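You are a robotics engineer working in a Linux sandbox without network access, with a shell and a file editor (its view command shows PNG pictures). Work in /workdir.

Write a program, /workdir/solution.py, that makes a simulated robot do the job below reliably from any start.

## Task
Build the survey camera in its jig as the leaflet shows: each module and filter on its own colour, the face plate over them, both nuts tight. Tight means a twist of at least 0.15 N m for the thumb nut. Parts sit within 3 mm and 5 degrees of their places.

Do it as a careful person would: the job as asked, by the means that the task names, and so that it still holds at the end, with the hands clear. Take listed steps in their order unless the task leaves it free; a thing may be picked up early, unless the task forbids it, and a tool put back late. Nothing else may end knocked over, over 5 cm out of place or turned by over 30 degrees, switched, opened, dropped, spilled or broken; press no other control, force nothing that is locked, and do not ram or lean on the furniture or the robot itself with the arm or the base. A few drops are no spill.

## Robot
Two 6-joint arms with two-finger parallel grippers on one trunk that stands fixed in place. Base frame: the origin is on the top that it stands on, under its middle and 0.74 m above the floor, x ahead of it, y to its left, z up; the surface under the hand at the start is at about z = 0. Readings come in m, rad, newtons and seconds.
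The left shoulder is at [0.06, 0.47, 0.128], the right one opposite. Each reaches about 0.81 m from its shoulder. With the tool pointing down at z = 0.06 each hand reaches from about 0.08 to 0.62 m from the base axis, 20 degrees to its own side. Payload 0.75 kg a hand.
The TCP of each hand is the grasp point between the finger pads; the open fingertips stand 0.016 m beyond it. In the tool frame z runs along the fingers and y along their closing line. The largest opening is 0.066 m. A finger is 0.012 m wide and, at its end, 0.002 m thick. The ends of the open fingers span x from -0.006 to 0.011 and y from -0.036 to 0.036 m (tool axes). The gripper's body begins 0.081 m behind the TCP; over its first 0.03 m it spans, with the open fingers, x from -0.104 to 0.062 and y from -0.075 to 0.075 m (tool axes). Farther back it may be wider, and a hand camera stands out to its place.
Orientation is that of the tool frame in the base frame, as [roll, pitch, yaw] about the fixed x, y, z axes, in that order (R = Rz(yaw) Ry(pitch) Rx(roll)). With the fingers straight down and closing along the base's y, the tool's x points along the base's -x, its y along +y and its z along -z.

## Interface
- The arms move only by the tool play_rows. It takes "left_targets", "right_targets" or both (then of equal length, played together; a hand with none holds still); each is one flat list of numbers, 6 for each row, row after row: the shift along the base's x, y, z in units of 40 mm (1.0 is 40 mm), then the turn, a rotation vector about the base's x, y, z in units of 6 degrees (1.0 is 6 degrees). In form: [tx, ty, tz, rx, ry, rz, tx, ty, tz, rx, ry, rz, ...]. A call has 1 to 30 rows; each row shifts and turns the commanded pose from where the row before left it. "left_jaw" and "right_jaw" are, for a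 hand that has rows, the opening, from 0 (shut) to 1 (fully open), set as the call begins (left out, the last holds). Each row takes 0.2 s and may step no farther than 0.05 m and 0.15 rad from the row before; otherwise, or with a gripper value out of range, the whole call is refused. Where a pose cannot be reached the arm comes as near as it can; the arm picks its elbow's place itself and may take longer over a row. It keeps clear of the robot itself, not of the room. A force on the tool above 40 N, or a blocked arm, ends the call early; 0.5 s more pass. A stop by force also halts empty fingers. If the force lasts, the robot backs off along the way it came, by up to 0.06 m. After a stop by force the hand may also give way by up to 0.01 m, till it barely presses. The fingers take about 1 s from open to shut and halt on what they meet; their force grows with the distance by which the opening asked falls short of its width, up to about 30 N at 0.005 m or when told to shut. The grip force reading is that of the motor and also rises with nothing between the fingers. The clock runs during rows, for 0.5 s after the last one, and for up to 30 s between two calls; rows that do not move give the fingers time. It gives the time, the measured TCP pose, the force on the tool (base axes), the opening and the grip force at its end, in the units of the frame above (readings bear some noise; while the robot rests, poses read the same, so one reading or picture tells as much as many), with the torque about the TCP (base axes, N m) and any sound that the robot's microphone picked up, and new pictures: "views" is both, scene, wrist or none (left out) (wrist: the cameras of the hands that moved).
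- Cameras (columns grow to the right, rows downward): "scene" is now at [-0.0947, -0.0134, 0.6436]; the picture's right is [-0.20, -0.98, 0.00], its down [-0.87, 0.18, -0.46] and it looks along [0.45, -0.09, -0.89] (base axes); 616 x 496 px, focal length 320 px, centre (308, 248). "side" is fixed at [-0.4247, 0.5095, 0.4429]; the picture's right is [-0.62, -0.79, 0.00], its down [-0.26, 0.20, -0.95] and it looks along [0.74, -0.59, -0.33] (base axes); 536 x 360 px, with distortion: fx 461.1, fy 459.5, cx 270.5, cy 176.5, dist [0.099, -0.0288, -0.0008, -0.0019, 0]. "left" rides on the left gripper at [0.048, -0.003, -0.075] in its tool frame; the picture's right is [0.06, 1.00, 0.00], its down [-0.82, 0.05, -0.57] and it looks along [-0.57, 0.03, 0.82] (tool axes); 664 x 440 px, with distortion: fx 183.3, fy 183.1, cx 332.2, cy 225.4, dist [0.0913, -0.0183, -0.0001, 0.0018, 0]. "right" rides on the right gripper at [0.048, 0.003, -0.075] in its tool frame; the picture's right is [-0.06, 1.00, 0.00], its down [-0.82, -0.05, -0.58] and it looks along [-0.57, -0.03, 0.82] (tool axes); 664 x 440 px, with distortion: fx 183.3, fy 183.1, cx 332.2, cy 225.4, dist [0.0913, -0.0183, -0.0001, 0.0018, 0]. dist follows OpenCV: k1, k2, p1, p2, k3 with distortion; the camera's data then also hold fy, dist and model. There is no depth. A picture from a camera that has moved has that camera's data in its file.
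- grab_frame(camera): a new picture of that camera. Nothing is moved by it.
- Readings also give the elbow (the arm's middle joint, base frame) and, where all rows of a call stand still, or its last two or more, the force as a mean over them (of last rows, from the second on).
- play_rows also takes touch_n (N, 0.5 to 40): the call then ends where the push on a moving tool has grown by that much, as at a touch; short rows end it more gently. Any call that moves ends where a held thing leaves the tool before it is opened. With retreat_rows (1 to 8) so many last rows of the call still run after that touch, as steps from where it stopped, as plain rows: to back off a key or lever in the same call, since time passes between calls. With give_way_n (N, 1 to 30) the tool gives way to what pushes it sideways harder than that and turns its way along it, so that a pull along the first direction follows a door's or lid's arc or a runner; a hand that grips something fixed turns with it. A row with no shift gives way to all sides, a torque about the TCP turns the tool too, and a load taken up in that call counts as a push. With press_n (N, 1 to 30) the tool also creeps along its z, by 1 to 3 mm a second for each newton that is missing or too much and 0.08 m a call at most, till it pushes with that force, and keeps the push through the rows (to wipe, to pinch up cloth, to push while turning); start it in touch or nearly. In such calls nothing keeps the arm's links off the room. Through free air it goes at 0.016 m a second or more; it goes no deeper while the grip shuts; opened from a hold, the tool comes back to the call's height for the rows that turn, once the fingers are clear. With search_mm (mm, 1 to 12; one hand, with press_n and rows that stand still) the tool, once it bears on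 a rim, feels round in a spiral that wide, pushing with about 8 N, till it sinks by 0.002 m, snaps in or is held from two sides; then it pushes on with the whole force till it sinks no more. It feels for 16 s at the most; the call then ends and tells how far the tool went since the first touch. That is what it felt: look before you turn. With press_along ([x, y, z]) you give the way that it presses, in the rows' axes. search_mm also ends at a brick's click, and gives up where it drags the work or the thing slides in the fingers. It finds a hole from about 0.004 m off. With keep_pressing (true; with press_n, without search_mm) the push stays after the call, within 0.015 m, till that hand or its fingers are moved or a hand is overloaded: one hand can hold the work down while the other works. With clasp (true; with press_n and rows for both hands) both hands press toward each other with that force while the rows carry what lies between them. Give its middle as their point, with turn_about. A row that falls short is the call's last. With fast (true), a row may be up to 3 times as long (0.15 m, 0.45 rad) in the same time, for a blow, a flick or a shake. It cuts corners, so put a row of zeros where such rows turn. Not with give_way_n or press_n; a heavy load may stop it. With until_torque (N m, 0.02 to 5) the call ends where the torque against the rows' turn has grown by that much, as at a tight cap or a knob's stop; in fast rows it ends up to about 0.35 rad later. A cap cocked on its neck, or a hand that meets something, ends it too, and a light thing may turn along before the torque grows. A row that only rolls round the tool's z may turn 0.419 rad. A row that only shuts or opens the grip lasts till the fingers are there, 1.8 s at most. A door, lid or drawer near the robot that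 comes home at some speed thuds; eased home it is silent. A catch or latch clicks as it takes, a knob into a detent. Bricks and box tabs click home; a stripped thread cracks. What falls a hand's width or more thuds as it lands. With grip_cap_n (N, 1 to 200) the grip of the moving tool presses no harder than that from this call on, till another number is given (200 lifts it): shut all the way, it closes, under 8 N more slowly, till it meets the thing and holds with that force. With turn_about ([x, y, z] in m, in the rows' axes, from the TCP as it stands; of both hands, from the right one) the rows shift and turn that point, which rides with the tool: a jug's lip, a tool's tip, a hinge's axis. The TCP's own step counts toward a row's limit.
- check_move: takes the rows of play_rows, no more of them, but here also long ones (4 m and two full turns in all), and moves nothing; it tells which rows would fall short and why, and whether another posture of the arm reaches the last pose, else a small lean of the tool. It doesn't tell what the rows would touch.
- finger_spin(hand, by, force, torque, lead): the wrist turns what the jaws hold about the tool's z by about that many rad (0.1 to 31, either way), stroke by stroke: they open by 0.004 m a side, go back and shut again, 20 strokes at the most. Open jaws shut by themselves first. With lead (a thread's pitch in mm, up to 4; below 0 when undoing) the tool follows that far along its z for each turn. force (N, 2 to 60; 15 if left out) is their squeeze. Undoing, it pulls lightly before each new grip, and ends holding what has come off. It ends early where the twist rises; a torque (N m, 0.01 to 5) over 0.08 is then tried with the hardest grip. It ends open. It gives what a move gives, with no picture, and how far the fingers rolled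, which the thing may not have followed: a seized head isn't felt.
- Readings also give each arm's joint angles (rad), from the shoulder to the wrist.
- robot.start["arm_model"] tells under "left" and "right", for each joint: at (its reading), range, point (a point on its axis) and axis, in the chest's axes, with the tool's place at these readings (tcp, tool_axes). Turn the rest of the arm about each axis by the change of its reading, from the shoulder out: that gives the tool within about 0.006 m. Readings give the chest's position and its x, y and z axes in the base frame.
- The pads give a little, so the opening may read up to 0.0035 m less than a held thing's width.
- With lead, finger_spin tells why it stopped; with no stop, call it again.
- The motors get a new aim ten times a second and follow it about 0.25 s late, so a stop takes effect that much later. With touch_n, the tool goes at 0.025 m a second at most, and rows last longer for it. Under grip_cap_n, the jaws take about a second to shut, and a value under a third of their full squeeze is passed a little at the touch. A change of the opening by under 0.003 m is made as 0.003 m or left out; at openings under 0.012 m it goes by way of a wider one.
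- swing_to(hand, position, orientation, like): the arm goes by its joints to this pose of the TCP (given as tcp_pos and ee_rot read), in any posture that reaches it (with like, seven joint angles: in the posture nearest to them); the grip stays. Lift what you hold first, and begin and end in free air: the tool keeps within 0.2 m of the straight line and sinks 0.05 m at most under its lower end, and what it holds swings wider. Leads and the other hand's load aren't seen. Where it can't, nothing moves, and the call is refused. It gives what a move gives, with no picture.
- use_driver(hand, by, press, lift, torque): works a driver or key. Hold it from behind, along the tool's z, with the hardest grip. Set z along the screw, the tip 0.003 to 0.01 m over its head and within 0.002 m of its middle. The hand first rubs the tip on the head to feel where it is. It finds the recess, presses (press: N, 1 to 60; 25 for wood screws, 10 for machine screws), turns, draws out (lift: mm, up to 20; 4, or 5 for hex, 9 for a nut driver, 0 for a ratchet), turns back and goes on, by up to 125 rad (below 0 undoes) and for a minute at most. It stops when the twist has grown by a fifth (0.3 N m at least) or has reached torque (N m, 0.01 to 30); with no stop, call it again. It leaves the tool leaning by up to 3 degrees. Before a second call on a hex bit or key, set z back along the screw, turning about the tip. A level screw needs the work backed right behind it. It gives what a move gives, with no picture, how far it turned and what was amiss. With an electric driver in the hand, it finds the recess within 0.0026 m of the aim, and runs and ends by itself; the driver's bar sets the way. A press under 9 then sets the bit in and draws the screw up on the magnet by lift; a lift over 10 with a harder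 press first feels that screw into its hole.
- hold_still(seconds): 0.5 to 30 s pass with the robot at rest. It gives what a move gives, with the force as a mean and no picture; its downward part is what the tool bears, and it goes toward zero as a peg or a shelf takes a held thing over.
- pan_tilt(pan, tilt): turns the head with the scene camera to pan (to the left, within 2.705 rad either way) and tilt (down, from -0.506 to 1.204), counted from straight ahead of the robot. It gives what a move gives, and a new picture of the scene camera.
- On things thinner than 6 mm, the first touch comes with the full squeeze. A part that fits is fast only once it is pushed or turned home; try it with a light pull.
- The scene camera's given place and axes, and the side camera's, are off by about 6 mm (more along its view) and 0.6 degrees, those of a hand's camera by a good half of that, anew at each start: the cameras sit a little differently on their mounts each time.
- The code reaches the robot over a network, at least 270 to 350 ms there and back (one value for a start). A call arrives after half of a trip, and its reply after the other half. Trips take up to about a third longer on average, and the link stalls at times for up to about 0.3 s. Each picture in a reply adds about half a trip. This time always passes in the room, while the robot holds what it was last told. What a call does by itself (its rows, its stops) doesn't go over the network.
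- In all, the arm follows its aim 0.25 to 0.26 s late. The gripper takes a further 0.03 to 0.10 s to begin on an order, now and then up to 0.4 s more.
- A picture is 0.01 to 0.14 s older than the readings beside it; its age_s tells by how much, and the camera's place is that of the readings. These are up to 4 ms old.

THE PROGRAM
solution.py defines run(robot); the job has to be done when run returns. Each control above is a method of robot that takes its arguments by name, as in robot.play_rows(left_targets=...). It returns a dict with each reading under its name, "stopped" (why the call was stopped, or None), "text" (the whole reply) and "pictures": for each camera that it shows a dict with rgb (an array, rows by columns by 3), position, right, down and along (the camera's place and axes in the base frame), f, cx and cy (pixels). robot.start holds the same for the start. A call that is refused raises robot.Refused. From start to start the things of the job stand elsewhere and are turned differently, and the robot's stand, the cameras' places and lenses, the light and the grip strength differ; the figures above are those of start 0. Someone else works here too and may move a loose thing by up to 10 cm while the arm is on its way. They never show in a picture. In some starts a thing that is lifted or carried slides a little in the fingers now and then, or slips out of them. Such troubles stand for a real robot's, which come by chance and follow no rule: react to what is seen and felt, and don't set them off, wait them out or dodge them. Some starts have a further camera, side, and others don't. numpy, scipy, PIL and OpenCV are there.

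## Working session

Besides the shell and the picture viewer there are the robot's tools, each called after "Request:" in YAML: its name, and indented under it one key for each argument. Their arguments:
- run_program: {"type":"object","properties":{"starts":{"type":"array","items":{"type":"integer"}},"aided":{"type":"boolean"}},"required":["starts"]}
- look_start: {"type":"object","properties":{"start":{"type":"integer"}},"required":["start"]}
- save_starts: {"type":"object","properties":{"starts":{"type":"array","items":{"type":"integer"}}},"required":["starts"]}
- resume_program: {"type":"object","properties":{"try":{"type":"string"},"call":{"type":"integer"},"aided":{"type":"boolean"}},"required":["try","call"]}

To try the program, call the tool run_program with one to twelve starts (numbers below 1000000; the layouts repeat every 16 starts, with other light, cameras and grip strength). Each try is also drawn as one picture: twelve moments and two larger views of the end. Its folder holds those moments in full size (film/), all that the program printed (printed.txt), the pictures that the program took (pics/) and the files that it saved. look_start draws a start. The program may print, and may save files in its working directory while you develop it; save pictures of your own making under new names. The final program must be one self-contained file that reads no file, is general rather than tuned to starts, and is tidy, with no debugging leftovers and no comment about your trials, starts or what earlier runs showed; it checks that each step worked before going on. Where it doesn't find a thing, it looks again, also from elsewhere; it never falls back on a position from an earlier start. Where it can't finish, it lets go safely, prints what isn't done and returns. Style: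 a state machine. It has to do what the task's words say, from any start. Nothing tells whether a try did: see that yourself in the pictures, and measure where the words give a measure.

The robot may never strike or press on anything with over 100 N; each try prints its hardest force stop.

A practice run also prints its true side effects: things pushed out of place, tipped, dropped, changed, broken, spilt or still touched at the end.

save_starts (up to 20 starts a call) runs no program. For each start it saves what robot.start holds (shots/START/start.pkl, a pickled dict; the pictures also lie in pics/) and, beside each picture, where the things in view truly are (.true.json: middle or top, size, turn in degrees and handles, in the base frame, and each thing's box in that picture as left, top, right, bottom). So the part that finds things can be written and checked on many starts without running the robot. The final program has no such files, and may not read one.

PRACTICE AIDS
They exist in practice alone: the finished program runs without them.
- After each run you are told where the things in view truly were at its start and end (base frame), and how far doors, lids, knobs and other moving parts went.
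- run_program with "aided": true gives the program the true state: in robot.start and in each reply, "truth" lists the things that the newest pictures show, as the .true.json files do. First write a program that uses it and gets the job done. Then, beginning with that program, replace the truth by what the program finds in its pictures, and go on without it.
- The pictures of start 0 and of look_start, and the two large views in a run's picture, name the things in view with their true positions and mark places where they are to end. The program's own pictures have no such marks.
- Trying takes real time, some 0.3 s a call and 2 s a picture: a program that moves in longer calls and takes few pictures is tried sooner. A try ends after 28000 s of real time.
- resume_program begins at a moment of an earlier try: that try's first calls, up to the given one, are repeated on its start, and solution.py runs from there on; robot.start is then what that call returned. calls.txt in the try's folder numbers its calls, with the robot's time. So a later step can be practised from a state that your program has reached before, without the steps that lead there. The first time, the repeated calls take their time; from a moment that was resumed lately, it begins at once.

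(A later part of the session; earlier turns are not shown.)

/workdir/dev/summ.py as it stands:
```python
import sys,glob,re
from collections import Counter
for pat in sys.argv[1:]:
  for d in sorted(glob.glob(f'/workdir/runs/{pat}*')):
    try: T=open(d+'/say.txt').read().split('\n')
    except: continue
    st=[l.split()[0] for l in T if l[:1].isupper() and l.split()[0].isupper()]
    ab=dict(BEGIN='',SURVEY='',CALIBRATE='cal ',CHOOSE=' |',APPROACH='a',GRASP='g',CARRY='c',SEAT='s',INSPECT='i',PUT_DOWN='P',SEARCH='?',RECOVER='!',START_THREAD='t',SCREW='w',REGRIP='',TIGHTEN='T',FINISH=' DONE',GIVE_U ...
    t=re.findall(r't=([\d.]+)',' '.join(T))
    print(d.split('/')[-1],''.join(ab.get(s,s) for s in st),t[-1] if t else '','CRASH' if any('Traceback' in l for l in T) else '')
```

Request:
run_program:
  starts: [99,100,101,102,103,104,105,106,107,108,109,110]
  aided: true

```text
start 99: the program ran to its end; ended at 1104 s after 471 calls; force stops 0; side effects: none; picture: runs/038_start99/film.png
truly, at the start (base frame, m): blue camera module middle [0.321, 0.125, 0.02], turned 97.0 degrees; blue lens filter middle [0.177, -0.217, 0.009], turned -143.0 degrees; green camera module middle [0.148, 0.2, 0.02], turned 159.0 degrees; green lens filter middle [0.292, -0.401, 0.009], turned 71.0 degrees; red camera module middle [0.177, 0.303, 0.02], turned -96.0 degrees; red lens filter middle [0.056, -0.242, 0.009], turned -126.0 degrees; purple camera module middle [0.441, 0.027, 0.02], turned -62.0 degrees; purple lens filter middle [0.15, 0.052, 0.009], turned -58.0 degrees; face plate middle [0.417, -0.094, 0.013], turned -96.0 degrees; thumb nut middle [0.389, 0.296, 0.011], turned 85.0 degrees; thumb nut middle [0.121, 0.106, 0.011], turned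 131.0 degrees; camera housing middle [0.288, -0.08, 0.032], turned -90.0 degrees; leaflet middle [0.66, -0.125, 0.133], turned -95.0 degrees; torch middle [0.663, 0.44, 0.022], turned -94.0 degrees
truly, at the end (base frame, m): blue camera module middle [0.314, -0.056, 0.036], turned 89.0 degrees; blue lens filter middle [0.313, -0.056, 0.052], turned 157.0 degrees; green camera module middle [0.313, -0.105, 0.036], turned -90.0 degrees; green lens filter middle [0.313, -0.105, 0.052], turned -108.0 degrees; red camera module middle [0.264, -0.055, 0.036], turned 180.0 degrees; red lens filter middle [0.264, -0.054, 0.052], turned -7.0 degrees; purple camera module middle [0.263, -0.105, 0.036], turned 90.0 degrees; purple lens filter middle [0.263, -0.104, 0.052], turned 47.0 degrees; face plate middle [0.288, -0.08, 0.058], turned -91.0 degrees; thumb nut middle [0.289, -0.012, 0.06], turned -177.0 degrees; thumb nut middle [0.287, -0.148, 0.06], turned 21.0 degrees; torch middle [0.663, 0.44, 0.022], turned -94.0 degrees; camera housing middle [0.288, -0.08, 0.032], turned -91.0 degrees; tablet computer middle [0.663, -0.6, 0.004], turned -86.0 degrees
The survey camera is built and both nuts are tight.
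visits to trouble states: {'put_down': 2}

start 100: the program ran to its end; ended at 1043 s after 450 calls; force stops 0; side effects: none; picture: runs/038_start100/film.png
truly, at the start (base frame, m): blue camera module middle [0.136, 0.086, 0.02], turned -6.0 degrees; blue lens filter middle [0.402, -0.002, 0.009], turned 34.0 degrees; green camera module middle [0.237, 0.265, 0.02], turned -104.0 degrees; green lens filter middle [0.458, -0.156, 0.009], turned 167.0 degrees; red camera module middle [0.321, 0.255, 0.02], turned 106.0 degrees; red lens filter middle [0.441, 0.071, 0.009], turned -166.0 degrees; purple camera module middle [0.233, 0.421, 0.02], turned -101.0 degrees; purple lens filter middle [0.311, -0.143, 0.009], turned 89.0 degrees; face plate middle [0.253, -0.362, 0.013], turned 11.0 degrees; thumb nut middle [0.285, 0.202, 0.011], turned 61.0 degrees; thumb nut middle [0.158, 0.188, 0.011], turned 167.0 degrees; tablet computer middle [0.663, -0.5, 0.004], turned -86.0 degrees
truly, at the end (base frame, m): blue camera module middle [0.313, 0.045, 0.036], turned 0.0 degrees; blue lens filter middle [0.313, 0.045, 0.052], turned 123.0 degrees; green camera module middle [0.313, -0.005, 0.036], turned -90.0 degrees; green lens filter middle [0.312, -0.005, 0.052], turned -15.0 degrees; red camera module middle [0.264, 0.046, 0.036], turned 0.0 degrees; red lens filter middle [0.264, 0.046, 0.052], turned 163.0 degrees; purple camera module middle [0.263, -0.004, 0.036], turned 179.0 degrees; purple lens filter middle [0.262, -0.004, 0.052], turned -153.0 degrees; face plate middle [0.288, 0.02, 0.058], turned 89.0 degrees; thumb nut middle [0.288, 0.088, 0.06], turned -153.0 degrees; thumb nut middle [0.288, -0.048, 0.06],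 turned 9.0 degrees; torch middle [0.663, 0.54, 0.022], turned -94.0 degrees; tablet computer middle [0.663, -0.5, 0.004], turned -86.0 degrees
The survey camera is built and both nuts are tight.
visits to trouble states: {'recover': 1, 'search': 1, 'put_down': 1}

start 101: the program ran to its end; ended at 1085 s after 455 calls; force stops 0; side effects: none; picture: runs/038_start101/film.png
truly, at the start (base frame, m): blue camera module middle [0.363, 0.36, 0.02], turned 113.0 degrees; blue lens filter middle [0.413, 0.098, 0.009], turned 66.0 degrees; green camera module middle [0.16, 0.114, 0.02], turned 74.0 degrees; green lens filter middle [0.406, -0.001, 0.009], turned -77.0 degrees; red camera module middle [0.482, 0.187, 0.02], turned 77.0 degrees; red lens filter middle [0.483, -0.063, 0.009], turned 88.0 degrees; purple camera module middle [0.233, 0.367, 0.02], turned 84.0 degrees; purple lens filter middle [0.241, -0.143, 0.009], turned 166.0 degrees; face plate middle [0.198, -0.272, 0.013], turned 162.0 degrees; thumb nut middle [0.386, 0.204, 0.011], turned -79.0 degrees; thumb nut middle [0.274, 0.229, 0.011], turned 57.0 degrees; tablet computer middle [0.663, -0.5, 0.004], turned -86.0 degrees; camera housing middle [0.288, 0.02, 0.032], turned -90.0 degrees
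truly, at the end (base frame, m): blue camera module middle [0.313, 0.045, 0.036], turned 90.0 degrees; blue lens filter middle [0.312, 0.045, 0.052], turned -173.0 degrees; green camera module middle [0.313, -0.005, 0.036], turned 180.0 degrees; green lens filter middle [0.312, -0.005, 0.052], turned -78.0 degrees; red camera module middle [0.263, 0.046, 0.036], turned 180.0 degrees; red lens filter middle [0.263, 0.045, 0.052], turned -152.0 degrees; purple camera module middle [0.263, -0.004, 0.036], turned 90.0 degrees; purple lens filter middle [0.263, -0.004, 0.052], turned -44.0 degrees; face plate middle [0.287, 0.021, 0.058], turned 90.0 degrees; thumb nut middle [0.287, -0.048, 0.06], turned -1.0 degrees; thumb nut middle [0.287, 0.088, 0.06], turned -163.0 degrees; torch middle [0.663, 0.54, 0.022], turned -94.0 degrees; tablet computer middle [0.663, -0.5, 0.004], turned -86.0 degrees
The survey camera is built and both nuts are tight.
visits to trouble states: {'search': 1, 'put_down': 1}

start 102: the program ran to its end; ended at 1050 s after 463 calls; force stops 0; side effects: none; picture: runs/038_start102/film.png
truly, at the start (base frame, m): blue camera module middle [0.486, 0.225, 0.02], turned 162.0 degrees; blue lens filter middle [0.368, -0.097, 0.009], turned -158.0 degrees; green camera module middle [0.355, 0.137, 0.02], turned 52.0 degrees; green lens filter middle [0.305, -0.22, 0.009], turned -17.0 degrees; red camera module middle [0.38, 0.303, 0.02], turned -179.0 degrees; red lens filter middle [0.417, 0.053, 0.009], turned -30.0 degrees; purple camera module middle [0.145, 0.163, 0.02], turned -171.0 degrees; purple lens filter middle [0.255, -0.121, 0.009], turned -148.0 degrees; face plate middle [0.175, -0.318, 0.013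], turned -37.0 degrees; thumb nut middle [0.278, 0.199, 0.011], turned 100.0 degrees; thumb nut middle [0.193, 0.371, 0.011], turned 164.0 degrees; tablet computer middle [0.663, -0.5, 0.004], turned -86.0 degrees; torch middle [0.663, 0.54, 0.022], turned -94.0 degrees; camera housing middle [0.288, 0.02, 0.032], turned -90.0 degrees; leaflet middle [0.637, -0.119, 0.133], turned -99.0 degrees
truly, at the end (base frame, m): blue camera module middle [0.314, 0.044, 0.036], turned -90.0 degrees; blue lens filter middle [0.314, 0.044, 0.052], turned 171.0 degrees; green camera module middle [0.313, -0.006, 0.036], turned 89.0 degrees; green lens filter middle [0.313, -0.006, 0.052], turned -77.0 degrees; red camera module middle [0.264, 0.045, 0.036], turned -91.0 degrees; red lens filter middle [0.264, 0.045, 0.052], turned -169.0 degrees; purple camera module middle [0.263, -0.004, 0.036], turned 89.0 degrees; purple lens filter middle [0.264, -0.005, 0.052], turned 179.0 degrees; face plate middle [0.288, 0.02, 0.058], turned 89.0 degrees; thumb nut middle [0.287, -0.048, 0.06], turned 149.0 degrees; thumb nut middle [0.289, 0.088, 0.06], turned -94.0 degrees; torch middle [0.663, 0.54, 0.022], turned -94.0 degrees; tablet computer middle [0.663, -0.5, 0.004], turned -86.0 degrees
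The survey camera is built and both nuts are tight.
visits to trouble states: {'put_down': 2}

start 103: the program ran to its end; ended at 1003 s after 434 calls; force stops 0; side effects: none; picture: runs/038_start103/film.png
truly, at the start (base frame, m): blue camera module middle [0.382, 0.364, 0.02], turned 126.0 degrees; blue lens filter middle [0.286, -0.304, 0.009], turned 17.0 degrees; green camera module middle [0.38, 0.058, 0.02], turned 2.0 degrees; green lens filter middle [0.263, -0.102, 0.009], turned 28.0 degrees; red camera module middle [0.418, 0.199, 0.02], turned -20.0 degrees; red lens filter middle [0.352, 0.16, 0.009], turned 158.0 degrees; purple camera module middle [0.276, 0.168, 0.02], turned -119.0 degrees; purple lens filter middle [0.322, -0.204, 0.009], turned 146.0 degrees; face plate middle [0.045, -0.153, 0.013], turned -152.0 degrees; thumb nut middle [0.196, 0.296, 0.011], turned 160.0 degrees; thumb nut middle [0.095, 0.248, 0.011], turned -97.0 degrees; tablet computer middle [0.613, -0.5, 0.004], turned -86.0 degrees; camera housing middle [0.238, 0.02, 0.032], turned -90.0 degrees
truly, at the end (base frame, m): blue camera module middle [0.263, 0.045, 0.036], turned -1.0 degrees; blue lens filter middle [0.263, 0.045, 0.052], turned 106.0 degrees; green camera module middle [0.263, -0.006, 0.036], turned 89.0 degrees; green lens filter middle [0.263, -0.005, 0.052], turned -106.0 degrees; red camera module middle [0.213, 0.046, 0.036], turned -90.0 degrees; red lens filter middle [0.213, 0.046, 0.052], turned 7.0 degrees; purple camera module middle [0.213, -0.004, 0.036], turned 179.0 degrees; purple lens filter middle [0.213, -0.004, 0.052], turned -17.0 degrees; face plate middle [0.238, 0.02, 0.058], turned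 89.0 degrees; thumb nut middle [0.239, 0.088, 0.06], turned -65.0 degrees; thumb nut middle [0.237, -0.048, 0.06], turned 75.0 degrees; torch middle [0.613, 0.54, 0.022], turned -94.0 degrees; tablet computer middle [0.613, -0.5, 0.004], turned -86.0 degrees
The survey camera is built and both nuts are tight.
visits to trouble states: {'put_down': 1}

start 104: the program ran to its end; ended at 1033 s after 439 calls; force stops 0; side effects: none; picture: runs/038_start104/film.png
truly, at the start (base frame, m): blue camera module middle [0.296, 0.213, 0.02], turned -125.0 degrees; blue lens filter middle [0.357, -0.131, 0.009], turned 92.0 degrees; green camera module middle [0.309, 0.298, 0.02], turned -106.0 degrees; green lens filter middle [0.397, 0.025, 0.009], turned 44.0 degrees; red camera module middle [0.185, 0.047, 0.02], turned 90.0 degrees; red lens filter middle [0.47, -0.024, 0.009], turned 0.0 degrees; purple camera module middle [0.083, 0.255, 0.02], turned 140.0 degrees; purple lens filter middle [0.149, -0.222, 0.009], turned 126.0 degrees; face plate middle [0.346, -0.387, 0.013], turned -24.0 degrees; thumb nut middle [0.285, 0.142, 0.011], turned -81.0 degrees; thumb nut middle [0.208, 0.226, 0.011], turned -16.0 degrees; camera housing middle [0.288, 0.02, 0.032], turned -90.0 degrees; leaflet middle [0.613, -0.061, 0.133], turned -95.0 degrees
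truly, at the end (base frame, m): blue camera module middle [0.313, 0.045, 0.036], turned -2.0 degrees; blue lens filter middle [0.313, 0.045, 0.052], turned 90.0 degrees; green camera module middle [0.312, -0.005, 0.036], turned 180.0 degrees; green lens filter middle [0.312, -0.005, 0.052], turned 163.0 degrees; red camera module middle [0.263, 0.046, 0.036], turned -92.0 degrees; red lens filter middle [0.263, 0.045, 0.052], turned -151.0 degrees; purple camera module middle [0.262, -0.004, 0.036], turned 179.0 degrees; purple lens filter middle [0.262, -0.004, 0.052], turned -115.0 degrees; face plate middle [0.288, 0.02, 0.058], turned -91.0 degrees; thumb nut middle [0.287, -0.048, 0.06], turned 25.0 degrees; thumb nut middle [0.289, 0.088, 0.06], turned 123.0 degrees; tablet computer middle [0.663, -0.5, 0.004], turned -86.0 degrees; torch middle [0.663, 0.54, 0.022], turned -94.0 degrees
The survey camera is built and both nuts are tight.
visits to trouble states: {'search': 1, 'put_down': 1}

start 105: the program ran to its end; ended at 1038 s after 466 calls; force stops 1, the hardest at 50 N; side effects: none; picture: runs/038_start105/film.png
truly, at the start (base frame, m): blue camera module middle [0.4, 0.108, 0.02], turned 99.0 degrees; blue lens filter middle [0.164, 0.084, 0.009], turned 86.0 degrees; green camera module middle [0.334, 0.272, 0.02], turned -77.0 degrees; green lens filter middle [0.264, -0.184, 0.009], turned 44.0 degrees; red camera module middle [0.319, 0.181, 0.02], turned -162.0 degrees; red lens filter middle [0.213, -0.101, 0.009], turned -151.0 degrees; purple camera module middle [0.415, 0.302, 0.02], turned 29.0 degrees; purple lens filter middle [0.273, -0.106, 0.009], turned 5.0 degrees; face plate middle [0.276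, -0.393, 0.013], turned 170.0 degrees; thumb nut middle [0.196, 0.167, 0.011], turned -120.0 degrees; thumb nut middle [0.396, 0.179, 0.011], turned 171.0 degrees; camera housing middle [0.288, 0.02, 0.032], turned -90.0 degrees; leaflet middle [0.635, -0.096, 0.133], turned -103.0 degrees
truly, at the end (base frame, m): blue camera module middle [0.314, 0.045, 0.036], turned -91.0 degrees; blue lens filter middle [0.314, 0.045, 0.052], turned 145.0 degrees; green camera module middle [0.312, -0.005, 0.036], turned -91.0 degrees; green lens filter middle [0.312, -0.004, 0.052], turned -137.0 degrees; red camera module middle [0.264, 0.046, 0.036], turned 89.0 degrees; red lens filter middle [0.264, 0.047, 0.052], turned -61.0 degrees; purple camera module middle [0.263, -0.004, 0.036], turned -91.0 degrees; purple lens filter middle [0.263, -0.004, 0.052], turned 11.0 degrees; face plate middle [0.288, 0.02, 0.058], turned -91.0 degrees; thumb nut middle [0.287, -0.048, 0.06], turned 13.0 degrees; thumb nut middle [0.289, 0.088, 0.06], turned -86.0 degrees; torch middle [0.663, 0.54, 0.022], turned -94.0 degrees; tablet computer middle [0.663, -0.5, 0.004], turned -86.0 degrees
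The survey camera is built and both nuts are tight.
visits to trouble states: {'recover': 1, 'search': 1, 'put_down': 1}

start 106: the program ran to its end; ended at 1036 s after 489 calls; force stops 0; side effects: none; picture: runs/038_start106/film.png
truly, at the start (base frame, m): blue camera module middle [0.3, 0.259, 0.02], turned -95.0 degrees; blue lens filter middle [0.186, 0.109, 0.009], turned -63.0 degrees; green camera module middle [0.45, 0.226, 0.02], turned -87.0 degrees; green lens filter middle [0.321, -0.048, 0.009], turned -144.0 degrees; red camera module middle [0.435, 0.122, 0.02], turned -4.0 degrees; red lens filter middle [0.1, -0.052, 0.009], turned 82.0 degrees; purple camera module middle [0.424, 0.454, 0.02], turned -165.0 degrees; purple lens filter middle [0.074, -0.182, 0.009], turned -10.0 degrees; face plate middle [0.392, -0.272, 0.013], turned -116.0 degrees; thumb nut middle [0.026, 0.314, 0.011], turned 121.0 degrees; thumb nut middle [0.236, 0.265, 0.011], turned -95.0 degrees; tablet computer middle [0.663, -0.45, 0.004], turned -86.0 degrees; camera housing middle [0.288, 0.07, 0.032], turned -90.0 degrees; torch middle [0.663, 0.59, 0.022], turned -94.0 degrees; power bank middle [0.663, -0.77, 0.008], turned -94.0 degrees
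truly, at the end (base frame, m): blue camera module middle [0.314, 0.095, 0.036], turned -90.0 degrees; blue lens filter middle [0.314, 0.095, 0.052], turned 145.0 degrees; green camera module middle [0.313, 0.045, 0.036], turned -91.0 degrees; green lens filter middle [0.313, 0.045, 0.052], turned -114.0 degrees; red camera module middle [0.263, 0.096, 0.036], turned -90.0 degrees; red lens filter middle [0.263, 0.096, 0.052], turned 141.0 degrees; purple camera module middle [0.262, 0.046, 0.036], turned -1.0 degrees; purple lens filter middle [0.262, 0.046, 0.052], turned 108.0 degrees; face plate middle [0.288, 0.07, 0.058], turned -91.0 degrees; thumb nut middle [0.289, 0.138, 0.06], turned -74.0 degrees; thumb nut middle [0.287, 0.002, 0.06], turned -99.0 degrees; tablet computer middle [0.663, -0.45, 0.004], turned -86.0 degrees; torch middle [0.663, 0.59, 0.022], turned -94.0 degrees
The survey camera is built and both nuts are tight.
visits to trouble states: {'put_down': 1}

start 107: the program ran to its end; ended at 949 s after 409 calls; force stops 0; side effects: none; picture: runs/038_start107/film.png
truly, at the start (base frame, m): blue camera module middle [0.225, 0.234, 0.02], turned 21.0 degrees; blue lens filter middle [0.329, 0.022, 0.009], turned -63.0 degrees; green camera module middle [0.352, 0.365, 0.02], turned -71.0 degrees; green lens filter middle [0.106, -0.139, 0.009], turned 101.0 degrees; red camera module middle [0.317, 0.135, 0.02], turned -67.0 degrees; red lens filter middle [0.125, 0.009, 0.009], turned -58.0 degrees; purple camera module middle [0.173, 0.23, 0.02], turned 93.0 degrees; purple lens filter middle [0.375, -0.146, 0.009], turned -82.0 degrees; face plate middle [0.226, -0.197, 0.013], turned 91.0 degrees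; thumb nut middle [0.354, 0.264, 0.011], turned 97.0 degrees; thumb nut middle [0.044, 0.256, 0.011], turned -12.0 degrees; tablet computer middle [0.613, -0.5, 0.004], turned -86.0 degrees; torch middle [0.613, 0.54, 0.022], turned -94.0 degrees
truly, at the end (base frame, m): blue camera module middle [0.264, 0.045, 0.036], turned -1.0 degrees; blue lens filter middle [0.264, 0.046, 0.052], turned 147.0 degrees; green camera module middle [0.263, -0.005, 0.036], turned 179.0 degrees; green lens filter middle [0.263, -0.004, 0.052], turned 10.0 degrees; red camera module middle [0.214, 0.046, 0.036], turned -90.0 degrees; red lens filter middle [0.214, 0.046, 0.052], turned 0.0 degrees; purple camera module middle [0.213, -0.004, 0.036], turned -1.0 degrees; purple lens filter middle [0.213, -0.004, 0.052], turned -82.0 degrees; face plate middle [0.238, 0.021, 0.058], turned 89.0 degrees; thumb nut middle [0.239, 0.088, 0.06], turned -9.0 degrees; thumb nut middle [0.237, -0.048, 0.06], turned -178.0 degrees; torch middle [0.613, 0.54, 0.022], turned -94.0 degrees; tablet computer middle [0.613, -0.5, 0.004], turned -86.0 degrees
The survey camera is built and both nuts are tight.
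visits to trouble states: {'put_down': 1}

start 108: the program ran to its end; ended at 1075 s after 480 calls; force stops 0; side effects: none; picture: runs/038_start108/film.png
truly, at the start (base frame, m): blue camera module middle [0.126, 0.145, 0.02], turned 153.0 degrees; blue lens filter middle [0.375, -0.151, 0.009], turned -45.0 degrees; green camera module middle [0.196, 0.208, 0.02], turned 45.0 degrees; green lens filter middle [0.214, -0.19, 0.009], turned -114.0 degrees; red camera module middle [0.272, 0.34, 0.02], turned 47.0 degrees; red lens filter middle [0.301, 0.168, 0.009], turned 36.0 degrees; purple camera module middle [0.026, 0.214, 0.02], turned -50.0 degrees; purple lens filter middle [0.316, -0.109, 0.009], turned 9.0 degrees; face plate middle [0.315, -0.357, 0.013], turned -120.0 degrees; thumb nut middle [0.348, 0.446, 0.011], turned 167.0 degrees; thumb nut middle [0.408, 0.368, 0.011], turned 86.0 degrees; tablet computer middle [0.663, -0.5, 0.004], turned -86.0 degrees
truly, at the end (base frame, m): blue camera module middle [0.313, 0.045, 0.036], turned -180.0 degrees; blue lens filter middle [0.313, 0.045, 0.052], turned 44.0 degrees; green camera module middle [0.313, -0.005, 0.036], turned 89.0 degrees; green lens filter middle [0.313, -0.005, 0.052], turned 44.0 degrees; red camera module middle [0.264, 0.046, 0.036], turned 179.0 degrees; red lens filter middle [0.264, 0.046, 0.052], turned 105.0 degrees; purple camera module middle [0.263, -0.004, 0.036], turned -1.0 degrees; purple lens filter middle [0.263, -0.004, 0.052], turned 129.0 degrees; face plate middle [0.288, 0.021, 0.058], turned -91.0 degrees; thumb nut middle [0.289, 0.088, 0.06], turned -119.0 degrees; thumb nut middle [0.287, -0.048, 0.06], turned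 135.0 degrees; tablet computer middle [0.663, -0.5, 0.004], turned -86.0 degrees; torch middle [0.663, 0.54, 0.022], turned -94.0 degrees
The survey camera is built and both nuts are tight.
visits to trouble states: {'put_down': 1}

start 109: the program ran to its end; ended at 1022 s after 451 calls; force stops 0; side effects: none; picture: runs/038_start109/film.png
truly, at the start (base frame, m): blue camera module middle [0.293, 0.197, 0.02], turned 65.0 degrees; blue lens filter middle [0.169, 0.035, 0.009], turned -119.0 degrees; green camera module middle [0.389, 0.065, 0.02], turned -144.0 degrees; green lens filter middle [0.261, -0.222, 0.009], turned -10.0 degrees; red camera module middle [0.288, 0.311, 0.02], turned 29.0 degrees; red lens filter middle [0.267, -0.136, 0.009], turned -144.0 degrees; purple camera module middle [0.149, 0.299, 0.02], turned 50.0 degrees; purple lens filter middle [0.197, -0.09, 0.009], turned -132.0 degrees; face plate middle [0.377, -0.376, 0.013], turned 48.0 degrees; thumb nut middle [0.181, 0.103, 0.011], turned 70.0 degrees; thumb nut middle [0.139, 0.15, 0.011], turned 149.0 degrees; camera housing middle [0.288, 0.02, 0.032], turned -90.0 degrees; leaflet middle [0.577, 0.069, 0.133], turned -94.0 degrees
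truly, at the end (base frame, m): blue camera module middle [0.313, 0.045, 0.036], turned 179.0 degrees; blue lens filter middle [0.313, 0.045, 0.052], turned 1.0 degrees; green camera module middle [0.313, -0.005, 0.036], turned -91.0 degrees; green lens filter middle [0.312, -0.005, 0.052], turned 140.0 degrees; red camera module middle [0.263, 0.046, 0.036], turned 179.0 degrees; red lens filter middle [0.263, 0.046, 0.052], turned 36.0 degrees; purple camera module middle [0.263, -0.005, 0.036], turned -1.0 degrees; purple lens filter middle [0.263, -0.005, 0.052], turned -13.0 degrees; face plate middle [0.289, 0.02, 0.058], turned 89.0 degrees; thumb nut middle [0.287, -0.048, 0.06], turned 151.0 degrees; thumb nut middle [0.289, 0.088, 0.06], turned -70.0 degrees; torch middle [0.663, 0.54, 0.022], turned -94.0 degrees; tablet computer middle [0.663, -0.5, 0.004], turned -86.0 degrees
The survey camera is built and both nuts are tight.
visits to trouble states: {'put_down': 2}

start 110: the program ran to its end; ended at 988 s after 456 calls; force stops 0; side effects: none; picture: runs/038_start110/film.png
truly, at the start (base frame, m): blue camera module middle [0.35, 0.368, 0.02], turned -69.0 degrees; blue lens filter middle [0.37, -0.329, 0.009], turned -42.0 degrees; green camera module middle [0.395, -0.036, 0.02], turned 77.0 degrees; green lens filter middle [0.345, -0.186, 0.009], turned 19.0 degrees; red camera module middle [0.3, 0.251, 0.02], turned -172.0 degrees; red lens filter middle [0.375, 0.169, 0.009], turned -94.0 degrees; purple camera module middle [0.302, 0.191, 0.02], turned -115.0 degrees; purple lens filter middle [0.183, -0.039, 0.009], turned -124.0 degrees; face plate middle [0.185, -0.242, 0.013], turned 114.0 degrees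; thumb nut middle [0.109, 0.178, 0.011], turned 35.0 degrees; thumb nut middle [0.209, 0.415, 0.011], turned 27.0 degrees; tablet computer middle [0.663, -0.45, 0.004], turned -86.0 degrees; torch middle [0.663, 0.59, 0.022], turned -94.0 degrees; power bank middle [0.663, -0.77, 0.008], turned -94.0 degrees
truly, at the end (base frame, m): blue camera module middle [0.314, 0.095, 0.036], turned -91.0 degrees; blue lens filter middle [0.314, 0.095, 0.052], turned -104.0 degrees; green camera module middle [0.312, 0.045, 0.036], turned 90.0 degrees; green lens filter middle [0.312, 0.045, 0.052], turned 18.0 degrees; red camera module middle [0.263, 0.096, 0.036], turned 179.0 degrees; red lens filter middle [0.264, 0.096, 0.052], turned -124.0 degrees; purple camera module middle [0.263, 0.045, 0.036], turned 89.0 degrees; purple lens filter middle [0.263, 0.046, 0.052], turned 57.0 degrees; face plate middle [0.288, 0.071, 0.058], turned 89.0 degrees; thumb nut middle [0.287, 0.002, 0.06], turned -163.0 degrees; thumb nut middle [0.289, 0.138, 0.06], turned 105.0 degrees; tablet computer middle [0.663, -0.45, 0.004], turned -86.0 degrees; torch middle [0.663, 0.59, 0.022], turned -94.0 degrees
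The survey camera is built and both nuts are tight.
visits to trouble states: {'put_down': 1}
```

```bash
cd /workdir/dev; python summ.py 038; python nuts.py 038; for s in 100 105; do echo == $s; grep -n -B22 -A6 "^RECOVER" ../runs/038_start$s/say.txt | cut -c1-260; done
```

```text
038_start100 cal  |agcsi |agcsi |agcsi |ag!?eagcsi |agcsi |agcsi |agcsi |agcssi |agcsi |agcPagctwwwwwwwT |agctwwwwwwwTT | DONE 1038.0 
038_start101 cal  |aga?eagcsi |agcsi |agcsi |agcsi |agcsi |agcsi |agcsi |agagcsi |agcsi |agcPagctwwwwwwwT |agctwwwwwwwT | DONE 1079.8 
038_start102 cal  |agcsi |agcsi |agcsi |agcsi |agcsi |agcsi |agcsi |agcsi |agcsi |agcPagctwwwwwwwTwT |agcPagctwwwwwwwT | DONE 1045.2 
038_start103 cal  |agcsi |agcsi |agcsi |agcssi |agcsi |agcsi |agcsi |agcsi |agcsi |agcPagctwwwwwwwT |agctwwwwwwwT | DONE 997.8 
038_start104 cal  |agcsi |aga?eagcsi |agcsi |agcsi |agcsi |agcsi |agcsi |agcsi |agcsi |agcPagctwwwwwwwT |agctwwwwwwwT | DONE 1028.0 
038_start105 cal  |agcsi |agcsi |agcsi |agcsi |agcsi |agcsi |agcsi |ag!?eagcsi |agcsi |agcPagctwwwwwwwTTT |agctwwwwwwwT | DONE 1037.4 
038_start106 cal  |agcsi |agcsi |agcsi |agcsi |agcsi |agcsi |agcsi |agcsi |agcsi |agctwwwwwwwTTT |agcPagctwwwwwwwTT | DONE 1031.2 
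038_start107 cal  |agcsi |agcsi |agcsi |agcsi |agcsi |agcsi |agcsi |agcsi |agcsi |agcPagctwwwwwwwT |agctwwwwwwwT | DONE 943.7 
038_start108 cal  |agcsi |agcsi |agcsi |agcsi |agcsi |agcsi |agcsi |agcsi |agcsi |agcPagctwwwwwwwT |agctttttwwwwwwwTT | DONE 1069.5 
038_start109 cal  |agcsi |agcsi |agcsi |agcsi |agcsi |agcsi |agcsi |agcsi |agcsi |agcPagcPagctwwwwwwwT |agctwwwwwwwTT | DONE 1017.0 
038_start110 cal  |agcsi |agcsi |agcsi |agcsi |agcsi |agcsi |agcsssi |agcsi |agcsi |agctwwwwwwwT |agcPagctwwwwwwwT | DONE 982.6 
038_start99 cal  |agcsi |agcsi |agcssi |agagcsPagcsi |agcsi |agcsi |agcsi |agcsi |agcsi |agcPagctwwwwwwwT |agctwwwwwwwT | DONE 1098.6 
038_start100 past [-106, 21] turned 38.3 pulls [0.3] | past [-115, 25, 28] turned 38.7 pulls [0.26, 0.31]
038_start101 past [-114, 29] turned 38.5 pulls [0.28] | past [-114, 26] turned 38.2 pulls [0.31]
038_start102 past [-112, 63] turned 39.1 pulls [0.29] | past [-112, 29] turned 38.4 pulls [0.29]
038_start103 past [-112, 26] turned 38.3 pulls [0.29] | past [-113, 30] turned 38.5 pulls [0.29]
038_start104 past [-113, 28] turned 38.6 pulls [0.29] | past [-111, 25] turned 38.4 pulls [0.29]
038_start105 past [-114, 18, 27, 30] turned 38.7 pulls [0.27, 0.27, 0.32] | past [-111, 27] turned 38.4 pulls [0.3]
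038_start106 past [149, 157, 161] turned 40.8 pulls [0.23, 0.26, 0.32] | past [-114, 28, 31] turned 38.8 pulls [0.27, 0.29]
038_start107 past [-107, 96] turned 39.6 pulls [0.28] | past [-110, 31] turned 38.5 pulls [0.3]
038_start108 past [-113, 25] turned 38.2 pulls [0.3] | past [-107, 17, 24] turned 38.2 pulls [0.25, 0.3]
038_start109 past [-111, 26] turned 38.4 pulls [0.29] | past [-115, 26, 28] turned 38.8 pulls [0.26, 0.31]
038_start110 past [-112, 29] turned 38.3 pulls [0.28] | past [-112, 28] turned 38.3 pulls [0.31]
038_start99 past [-113, 27] turned 38.4 pulls [0.3] | past [-115, 27] turned 38.3 pulls [0.3]
== 100
141-   look#31 c96 t=224.0 w=29.0 tool [262.3  33.7  47.4] truth [([264, 45, 42], 0.0, 0)]
142-     fit sight_held module:red 0.84 105 d [ 0.3 -0.1  0.1 -2.1 -8.3  1.1] at [266.4  33.6  22.9] lean 0.4
143-     fit sight_work housing:whi 0.94 307 d [-0.3  0.2  0.  -0.6 -0.2 -1.2] at [290.6   8.8   0.1] lean 0.0
144-     offset [0.2 0.8 6.3] lean 0.4 held [ 3.9  0.2 24.5]
145-   grip t=226.1 w=37.9 g=0.0 tz=-0.02 q5=-1.988 lag5=2  
146-INSPECT red camera module left c98 t=228.5 cpu=18 
147-   look#32 c99 t=229.6 w=37.9 tool [263.8  33.6 106.8] truth [([264, 44, 36], 0.0, 0)]
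148-     fit sight_work housing:whi 0.99 404 d [ 0.  -0.5 -0.1  1.1  0.1 -0.3] at [290.6   8.3  -0. ] lean 0.0
149-     fit inspect module:red 0.94 76 d [  1.2  -0.2   0.9  -2.5 -11.3   1.4] at [266.8  33.1  17.4] lean 0.6
150-CHOOSE red camera module left c99 t=229.6 cpu=19 
151-APPROACH blue camera module left c99 t=229.6 cpu=19 
152-   look#33 c102 t=239.6 w=46.9 tool [134.8  79.6 110.7] truth [([136, 86, 20], -6.0, 0)]
153-     slide module:blu 0.69 [   8.    -6.     0.  -174.5]
154-     fit sight_loose module:blu 0.94 154 d [-0.7  0.5  0.7 -1.2  5.3 72.4] at [138.1  75.1   0.7] lean 0.3
155-     slide nut:gol 0.87 [0. 0. 0. 0.]
156-     fit sight_loose nut:gol 0.84 21 d [-0.7 -1.  -0.3 -3.1 -5.6  0.5] at [160.7 178.   -0.3] lean 0.4
157-GRASP blue camera module left c102 t=239.6 cpu=19 
158-   look#34 c105 t=245.9 w=46.9 tool [141.   74.   67.6] truth [([136, 86, 20], -6.0, 0)]
159-     slide module:blu 0.80 [0. 0. 0. 0.]
160-     fit sight_loose module:blu 0.90 149 d [-0.3  0.2  0.   4.1  2.9  3. ] at [137.8  75.3   0.8] lean 0.3
161-   grip t=251.9 w=29.0 g=21.1 tz=0.0 q5=1.283 lag5=-0  
162-   follow t=254.3 w=0.0 g=15.6 tz=-0.03 q5=1.284 lag5=-0 stopped in row 5 (left hand): the held thing left the tool; the commanded pose is now the measured one 
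163:RECOVER blue camera module left c109 t=254.3 cpu=20 stopped in row 5 (left hand): the held thing left the tool; the commanded pose is now the measured one
164-SEARCH blue camera module left c111 t=257.3 cpu=20 
165-EXAMINE blue camera module left c113 t=262.0 cpu=21 
166-   look#35 c115 t=270.2 w=66.0 tool [121.7 123.2 108.5] truth [([135, 80, 20], -10.0, 0)]
167-   look#36 c117 t=279.1 w=66.0 tool [178.6  62.4 109.4] truth [([135, 80, 20], -10.0, 0)]
168-   look#37 c119 t=284.8 w=66.0 tool [168.5 106.1 110.8] truth [([135, 80, 20], -10.0, 0)]
169-     locate [130.4  74.1  14. ] [141.9  72.7  13. ] 0.87
== 105
264-     fit sight_held filter:gre 0.93 50 d [ 0.  -0.  -0.1  0.8  5.1  0. ] at [318.4  -7.8  56. ] lean 0.5
265-     fit sight_work housing:whi 0.87 283 d [ 0.3 -0.1 -0.1 -0.2 -0.9 -1.7] at [294.5  16.6   0.2] lean 0.1
266-     offset [ 0.9 -0.4 13.4] lean 0.4 held [ 3.5 -0.2 21.6]
267-   look#58 c181 t=416.9 w=20.6 tool [322.4  -9.9  65.7] truth [([313, -5, 54], -136.0, 0)]
268-     fit sight_held filter:gre 0.96 52 d [ 0.1  0.1  0.   3.9 -6.5 -0. ] at [319.4  -7.8  44. ] lean 0.6
269-     fit sight_work housing:whi 0.97 263 d [-0.1 -0.  -0.   0.4 -0.5  1. ] at [294.4  16.6   0.1] lean 0.1
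270-     offset [-0.3 -0.3  1.4] lean 0.6 held [ 3.5 -0.  21.6]
271-   grip t=419.2 w=31.6 g=0.0 tz=0.03 q5=1.576 lag5=4  
272-INSPECT green lens filter right c183 t=421.5 cpu=34 
273-   look#59 c184 t=422.6 w=31.6 tool [322.5  -9.8 108.4] truth [([313, -5, 52], -136.0, 0)]
274-     fit sight_work housing:whi 0.99 342 d [-0.1  0.2 -0.  -0.8  1.2  0.8] at [294.3  16.7   0.1] lean 0.1
275-     fit inspect filter:gre 1.00 43 d [ 0.2  0.4 -0.   9.7 -9.  -0. ] at [319.4  -7.6  42.5] lean 0.7
276-CHOOSE green lens filter right c184 t=422.6 cpu=35 
277-APPROACH purple lens filter right c184 t=422.6 cpu=35 
278-   look#60 c186 t=427.6 w=41.6 tool [ 279.5 -111.2  110.6] truth [([273, -106, 9], 5.0, 0)]
279-     slide filter:pur 0.51 [0. 0. 0. 0.]
280-     fit sight_loose filter:pur 0.98 89 d [-0.3 -0.5 -0.1  7.8  9.6  0.3] at [ 279.  -109.1    0.1] lean 0.7
281-GRASP purple lens filter right c186 t=427.6 cpu=35 
282-   look#61 c189 t=433.5 w=41.6 tool [ 280.6 -112.9   62.2] truth [([273, -106, 9], 5.0, 0)]
283-     slide filter:pur 0.58 [0. 0. 0. 0.]
284-     fit sight_loose filter:pur 0.97 89 d [ 0.4 -0.2  0.   1.7  3.5  0. ] at [ 279.4 -109.3    0.2] lean 0.2
285-   follow t=439.1 w=41.9 g=0.5 tz=0.03 q5=2.054 lag5=10 stopped in row 3 (right hand): the force on the tool passed its limit at 50 N (the readings are from after the stop); the commanded pose is now the measured one ['stops so far: 1, the hardest at 50 N'
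286:RECOVER purple lens filter right c192 t=439.1 cpu=36 stopped in row 3 (right hand): the force on the tool passed its limit at 50 N (the readings are from after the stop); the commanded pose is now the measured one
287-   grip t=440.5 w=51.9 g=0.1 tz=0.04 q5=2.053 lag5=12  ['stops so far: 1, the hardest at 50 N']
288-   follow t=443.0 w=51.9 g=0.0 tz=0.02 q5=2.047 lag5=16  ['stops so far: 1, the hardest at 50 N']
289-SEARCH purple lens filter right c195 t=444.1 cpu=36 
290-   follow t=448.4 w=51.9 g=0.1 tz=0.03 q5=0.021 lag5=-6  ['stops so far: 1, the hardest at 50 N']
291-EXAMINE purple lens filter right c197 t=448.4 cpu=37 
292-   follow t=459.6 w=65.9 g=0.1 tz=-0.05 q5=-2.119 lag5=-0  ['stops so far: 1, the hardest at 50 N']
```

```bash
cd /workdir/runs && sed -n 186,196p 038_start105/calls.txt | cut -c1-900; ls 038_start105; grep -n "START_THREAD" -A22 038_start108/say.txt | sed -n '/right/,$p' | grep -v "fit sight_work" | cut -c1-220 | head -70
```

```text
186 427.6 s play_rows
187 430.1 s play_rows
188 432.4 s play_rows
189 433.5 s play_rows
190 435.9 s play_rows
191 437.8 s play_rows
192 439.1 s play_rows
193 440.5 s play_rows
194 443.0 s play_rows
195 444.1 s swing_to
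196 448.4 s play_rows
calls.txt
film
film.png
log.pkl
pics
printed.txt
say.txt
solution.py
372:START_THREAD gold thumb nut right c267 t=622.5 cpu=54 
373-   roll t=626.0 w=22.6 g=33.2 tz=0.02 q5=-2.837 lag5=-13  
374-   look#82 c270 t=629.0 w=22.6 tool [295.8 -45.7  86.2] truth [([348, 446, 11], 167.0, 0), ([287, -47, 79], 161.0, 0)]
375-     fit sight_held nut:gol 0.95 38 d [-0.4 -0.5 -0.7  1.1 -2.  -0. ] at [296.1 -45.2  67.3] lean 0.3
377-   look#83 c272 t=632.6 w=22.6 tool [298.9 -45.3  77.6] truth [([348, 446, 11], 167.0, 0), ([290, -47, 71], 161.0, 1)]
378-     fit sight_held nut:gol 0.97 39 d [-0.2 -0.1 -0.2 -0.1 -0.1  0. ] at [298.9 -45.2  58.5] lean 0.5
380-     offset [-0.1 -0.8  3.7] lean 0.1 held [ 0.3 -0.1 19.1]
381-   look#84 c274 t=636.8 w=22.6 tool [298.1 -45.8  72.1] truth [([348, 446, 11], 167.0, 0), ([289, -48, 65], 161.0, 0)]
382-     fit sight_held nut:gol 0.98 40 d [ 0.2 -0.1  0.4  1.3 -0.6 -0. ] at [298.1 -46.   53.5] lean 1.0
384-     offset [-0.8  0.4 -1.5] lean 0.6 held [ 0.3  0.1 18.6]
385-   roll t=643.7 w=22.6 g=33.1 tz=0.05 q5=-1.246 lag5=4  
386-REGRIP gold thumb nut right c275 t=643.7 cpu=56 
387-   grip t=645.2 w=40.6 g=0.0 tz=-0.04 q5=-1.243 lag5=1  
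388-   roll t=647.1 w=40.6 g=0.0 tz=-0.01 q5=-2.840 lag5=-10  
389-   look#85 c278 t=648.1 w=40.6 tool [299.1 -45.9  71.5] truth [([348, 446, 11], 167.0, 0), ([289, -48, 65], 69.0, 0)]
391-     fit sight_nut nut:gol 0.97 39 d [-0.  -0.3  0.2  0.3 -0.6  0. ] at [298.5 -45.3  54. ] lean 0.4
392-   grip t=655.9 w=22.6 g=32.9 tz=0.01 q5=-2.842 lag5=-2  
393-SCREW gold thumb nut right c283 t=658.2 cpu=56 
394-   roll t=662.8 w=22.6 g=33.3 tz=0.02 q5=2.836 lag5=14  
--
480:START_THREAD gold thumb nut left c350 t=817.8 cpu=61 
481-   roll t=819.1 w=22.2 g=33.2 tz=-0.01 q5=2.840 lag5=10  
482-   look#96 c353 t=822.1 w=22.2 tool [302.4  89.2  86. ] truth [([291, 88, 80], -95.0, 0), ([288, -47, 60], 136.0, 0)]
483-     fit sight_held nut:gol 0.72 29 d [-0.1  0.3 -0.5 -1.5 -0.4 -0. ] at [302.4  89.4  68.9] lean 0.1
484-     slide nut:gol 0.96 [ 0. -0. -1.  0.]
485-     fit sight_held nut:gol 0.80 32 d [  0.4  -0.5  -0.1 -27.1 -31.7   0.8] at [302.9  88.6  69.4] lean 2.4
486-     fit sight_held nut:gol 0.82 33 d [  0.3  -1.2   1.5 -40.3 -14.5   0.3] at [302.8  87.9  70. ] lean 2.5
488-   look#97 c357 t=829.6 w=22.2 tool [299.9  92.2  74.9] truth [([289, 91, 68], -95.0, 2), ([288, -47, 60], 136.0, 0)]
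489-     fit sight_held nut:gol 0.95 39 d [-0.1  0.4 -0.3  1.1 -0.3  0. ] at [300.   92.   58.6] lean 0.4
491-     offset [ 0.8 -0.3  4. ] lean 0.2 held [ 1.  -0.2 16.3]
492-   look#98 c359 t=833.8 w=22.2 tool [299.9  91.8  72.6] truth [([289, 91, 66], -95.0, 3), ([288, -47, 60], 136.0, 0)]
493-     fit sight_held nut:gol 0.80 32 d [ 0.  -0.3  0.4 -0.3  0.3 -0. ] at [300.   91.3  56.6] lean 0.4
495-     offset [ 0.2 -0.1  2.1] lean 0.4 held [ 1.2 -0.1 15.9]
496:START_THREAD gold thumb nut left c360 t=836.4 cpu=62 
497-   roll t=837.4 w=22.2 g=33.1 tz=0.0 q5=2.854 lag5=-4  
498-   look#99 c363 t=840.4 w=22.2 tool [299.7  92.2  84.3] truth [([288, 91, 78], -95.0, 0), ([288, -47, 60], 136.0, 0)]
499-     fit sight_held nut:gol 0.80 32 d [ 0.2 -0.3  0.1  1.4  0.7 -0. ] at [300.2  90.8  68.5] lean 2.2
501-   look#100 c367 t=847.8 w=22.2 tool [300.   92.7  73.8] truth [([289, 91, 67], -95.0, 0), ([288, -47, 60], 136.0, 0)]
502-     fit sight_held nut:gol 0.85 34 d [-0.1  0.1  0.1 -1.  -0.7  0. ] at [300.5  91.3  58. ] lean 2.3
504-     offset [-0.  -0.7  3.4] lean 0.2 held [ 1.4 -0.3 15.8]
505-   look#101 c369 t=852.0 w=22.2 tool [300.   92.5  72.4] truth [([289, 91, 66], -95.0, 0), ([288, -48, 60], 136.0, 0)]
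506-     fit sight_held nut:gol 0.88 35 d [-0.1  0.1 -0.   0.7  0.1  0. ] at [300.4  91.3  56.6] lean 2.0
508-     offset [ 0.2 -0.5  2. ] lean 0.2 held [ 1.3 -0.2 15.8]
509:START_THREAD gold thumb nut left c370 t=854.5 cpu=64 
510-   roll t=855.6 w=22.2 g=33.2 tz=0.02 q5=2.852 lag5=-2  
511-   look#102 c373 t=858.6 w=22.2 tool [299.1  93.   85.6] truth [([288, 92, 79], -95.0, 0), ([288, -48, 60], 136.0, 0)]
512-     fit sight_held nut:gol 0.78 31 d [-0.1  0.1 -0.1 -1.1 -0.2 -0. ] at [299.5  91.8  69.7] lean 2.1
514-   look#103 c377 t=865.9 w=22.2 tool [299.9  92.1  73.3] truth [([289, 91, 67], -94.0, 0), ([288, -48, 60], 136.0, 0)]
515-     fit sight_held nut:gol 0.80 32 d [-0.   0.  -0.1  0.2 -0.3  0. ] at [300.2  91.1  57.2] lean 2.1
517-     offset [ 0.  -0.4  2.8] lean 0.1 held [ 1.1 -0.1 16. ]
518-   look#104 c379 t=870.1 w=22.2 tool [300.3  92.5  72.5] truth [([289, 91, 66], -94.0, 0), ([288, -48, 60], 136.0, 0)]
519-     fit sight_held nut:gol 0.88 36 d [ 0.1  0.1  0.1  1.5  1.  -0. ] at [300.7  91.5  56.5] lean 1.8
521-     offset [ 0.3 -0.6  2. ] lean 0.3 held [ 1.1 -0.2 16. ]
522:START_THREAD gold thumb nut left c380 t=872.6 cpu=65 
523-   roll t=873.6 w=22.2 g=32.7 tz=0.01 q5=2.852 lag5=-2  
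524-   look#105 c383 t=876.6 w=22.2 tool [299.9  93.3  85.2] truth [([289, 92, 79], -94.0, 0), ([288, -48, 60], 136.0, 0)]
525-     fit sight_held nut:gol 0.82 33 d [-0.   0.  -0.3 -0.3  0.4 -0. ] at [300.3  92.3  68.8] lean 2.0
527-   look#106 c385 t=880.1 w=22.2 tool [300.1  92.6  75. ] truth [([289, 91, 69], -94.0, 0), ([288, -48, 60], 136.0, 0)]
528-     fit sight_held nut:gol 0.70 28 d [-0.1 -0.   0.3 -0.9 -1.2  0.1] at [300.3  91.5  58.9] lean 2.2
529-     slide nut:gol 0.96 [-0.  0. -1.  0.]
530-     fit sight_held nut:gol 0.79 31 d [-0.   0.6 -0.2 21.3 -9.   0.2] at [300.4  92.2  58.5] lean 1.6
531-     fit sight_held nut:gol 0.79 31 d [-0.   0.6  0.8 21.3 -9.   0.2] at [300.4  92.2  58.5] lean 1.6
533-     offset [ 1.  -0.6  3.9] lean 1.4 held [ 0.4 -0.3 16.5]
534-   look#107 c389 t=887.7 w=22.2 tool [299.5  92.8  74.9] truth [([288, 91, 68], -94.0, 1), ([288, -48, 60], 136.0, 0)]
535-     fit sight_held nut:gol 0.80 33 d [ 0.1 -0.1  0.1  1.3 -0.1  0. ] at [299.8  91.9  58.6] lean 2.2
537-     offset [0.9 0.1 4. ] lean 0.1 held [ 0.6 -0.4 16.4]
538-   look#108 c391 t=891.9 w=22.2 tool [299.2  92.6  72.3] truth [([288, 91, 66], -94.0, 1), ([288, -48, 60], 136.0, 0)]
539-     fit sight_held nut:gol 0.88 35 d [-0.1  0.3 -0.4 -0.9  0.4 -0. ] at [299.3  92.1  55.6] lean 1.9
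541-     offset [1.1 0.3 1. ] lean 0.4 held [ 0.3 -0.3 16.8]
542:START_THREAD gold thumb nut left c392 t=894.4 cpu=67 
```

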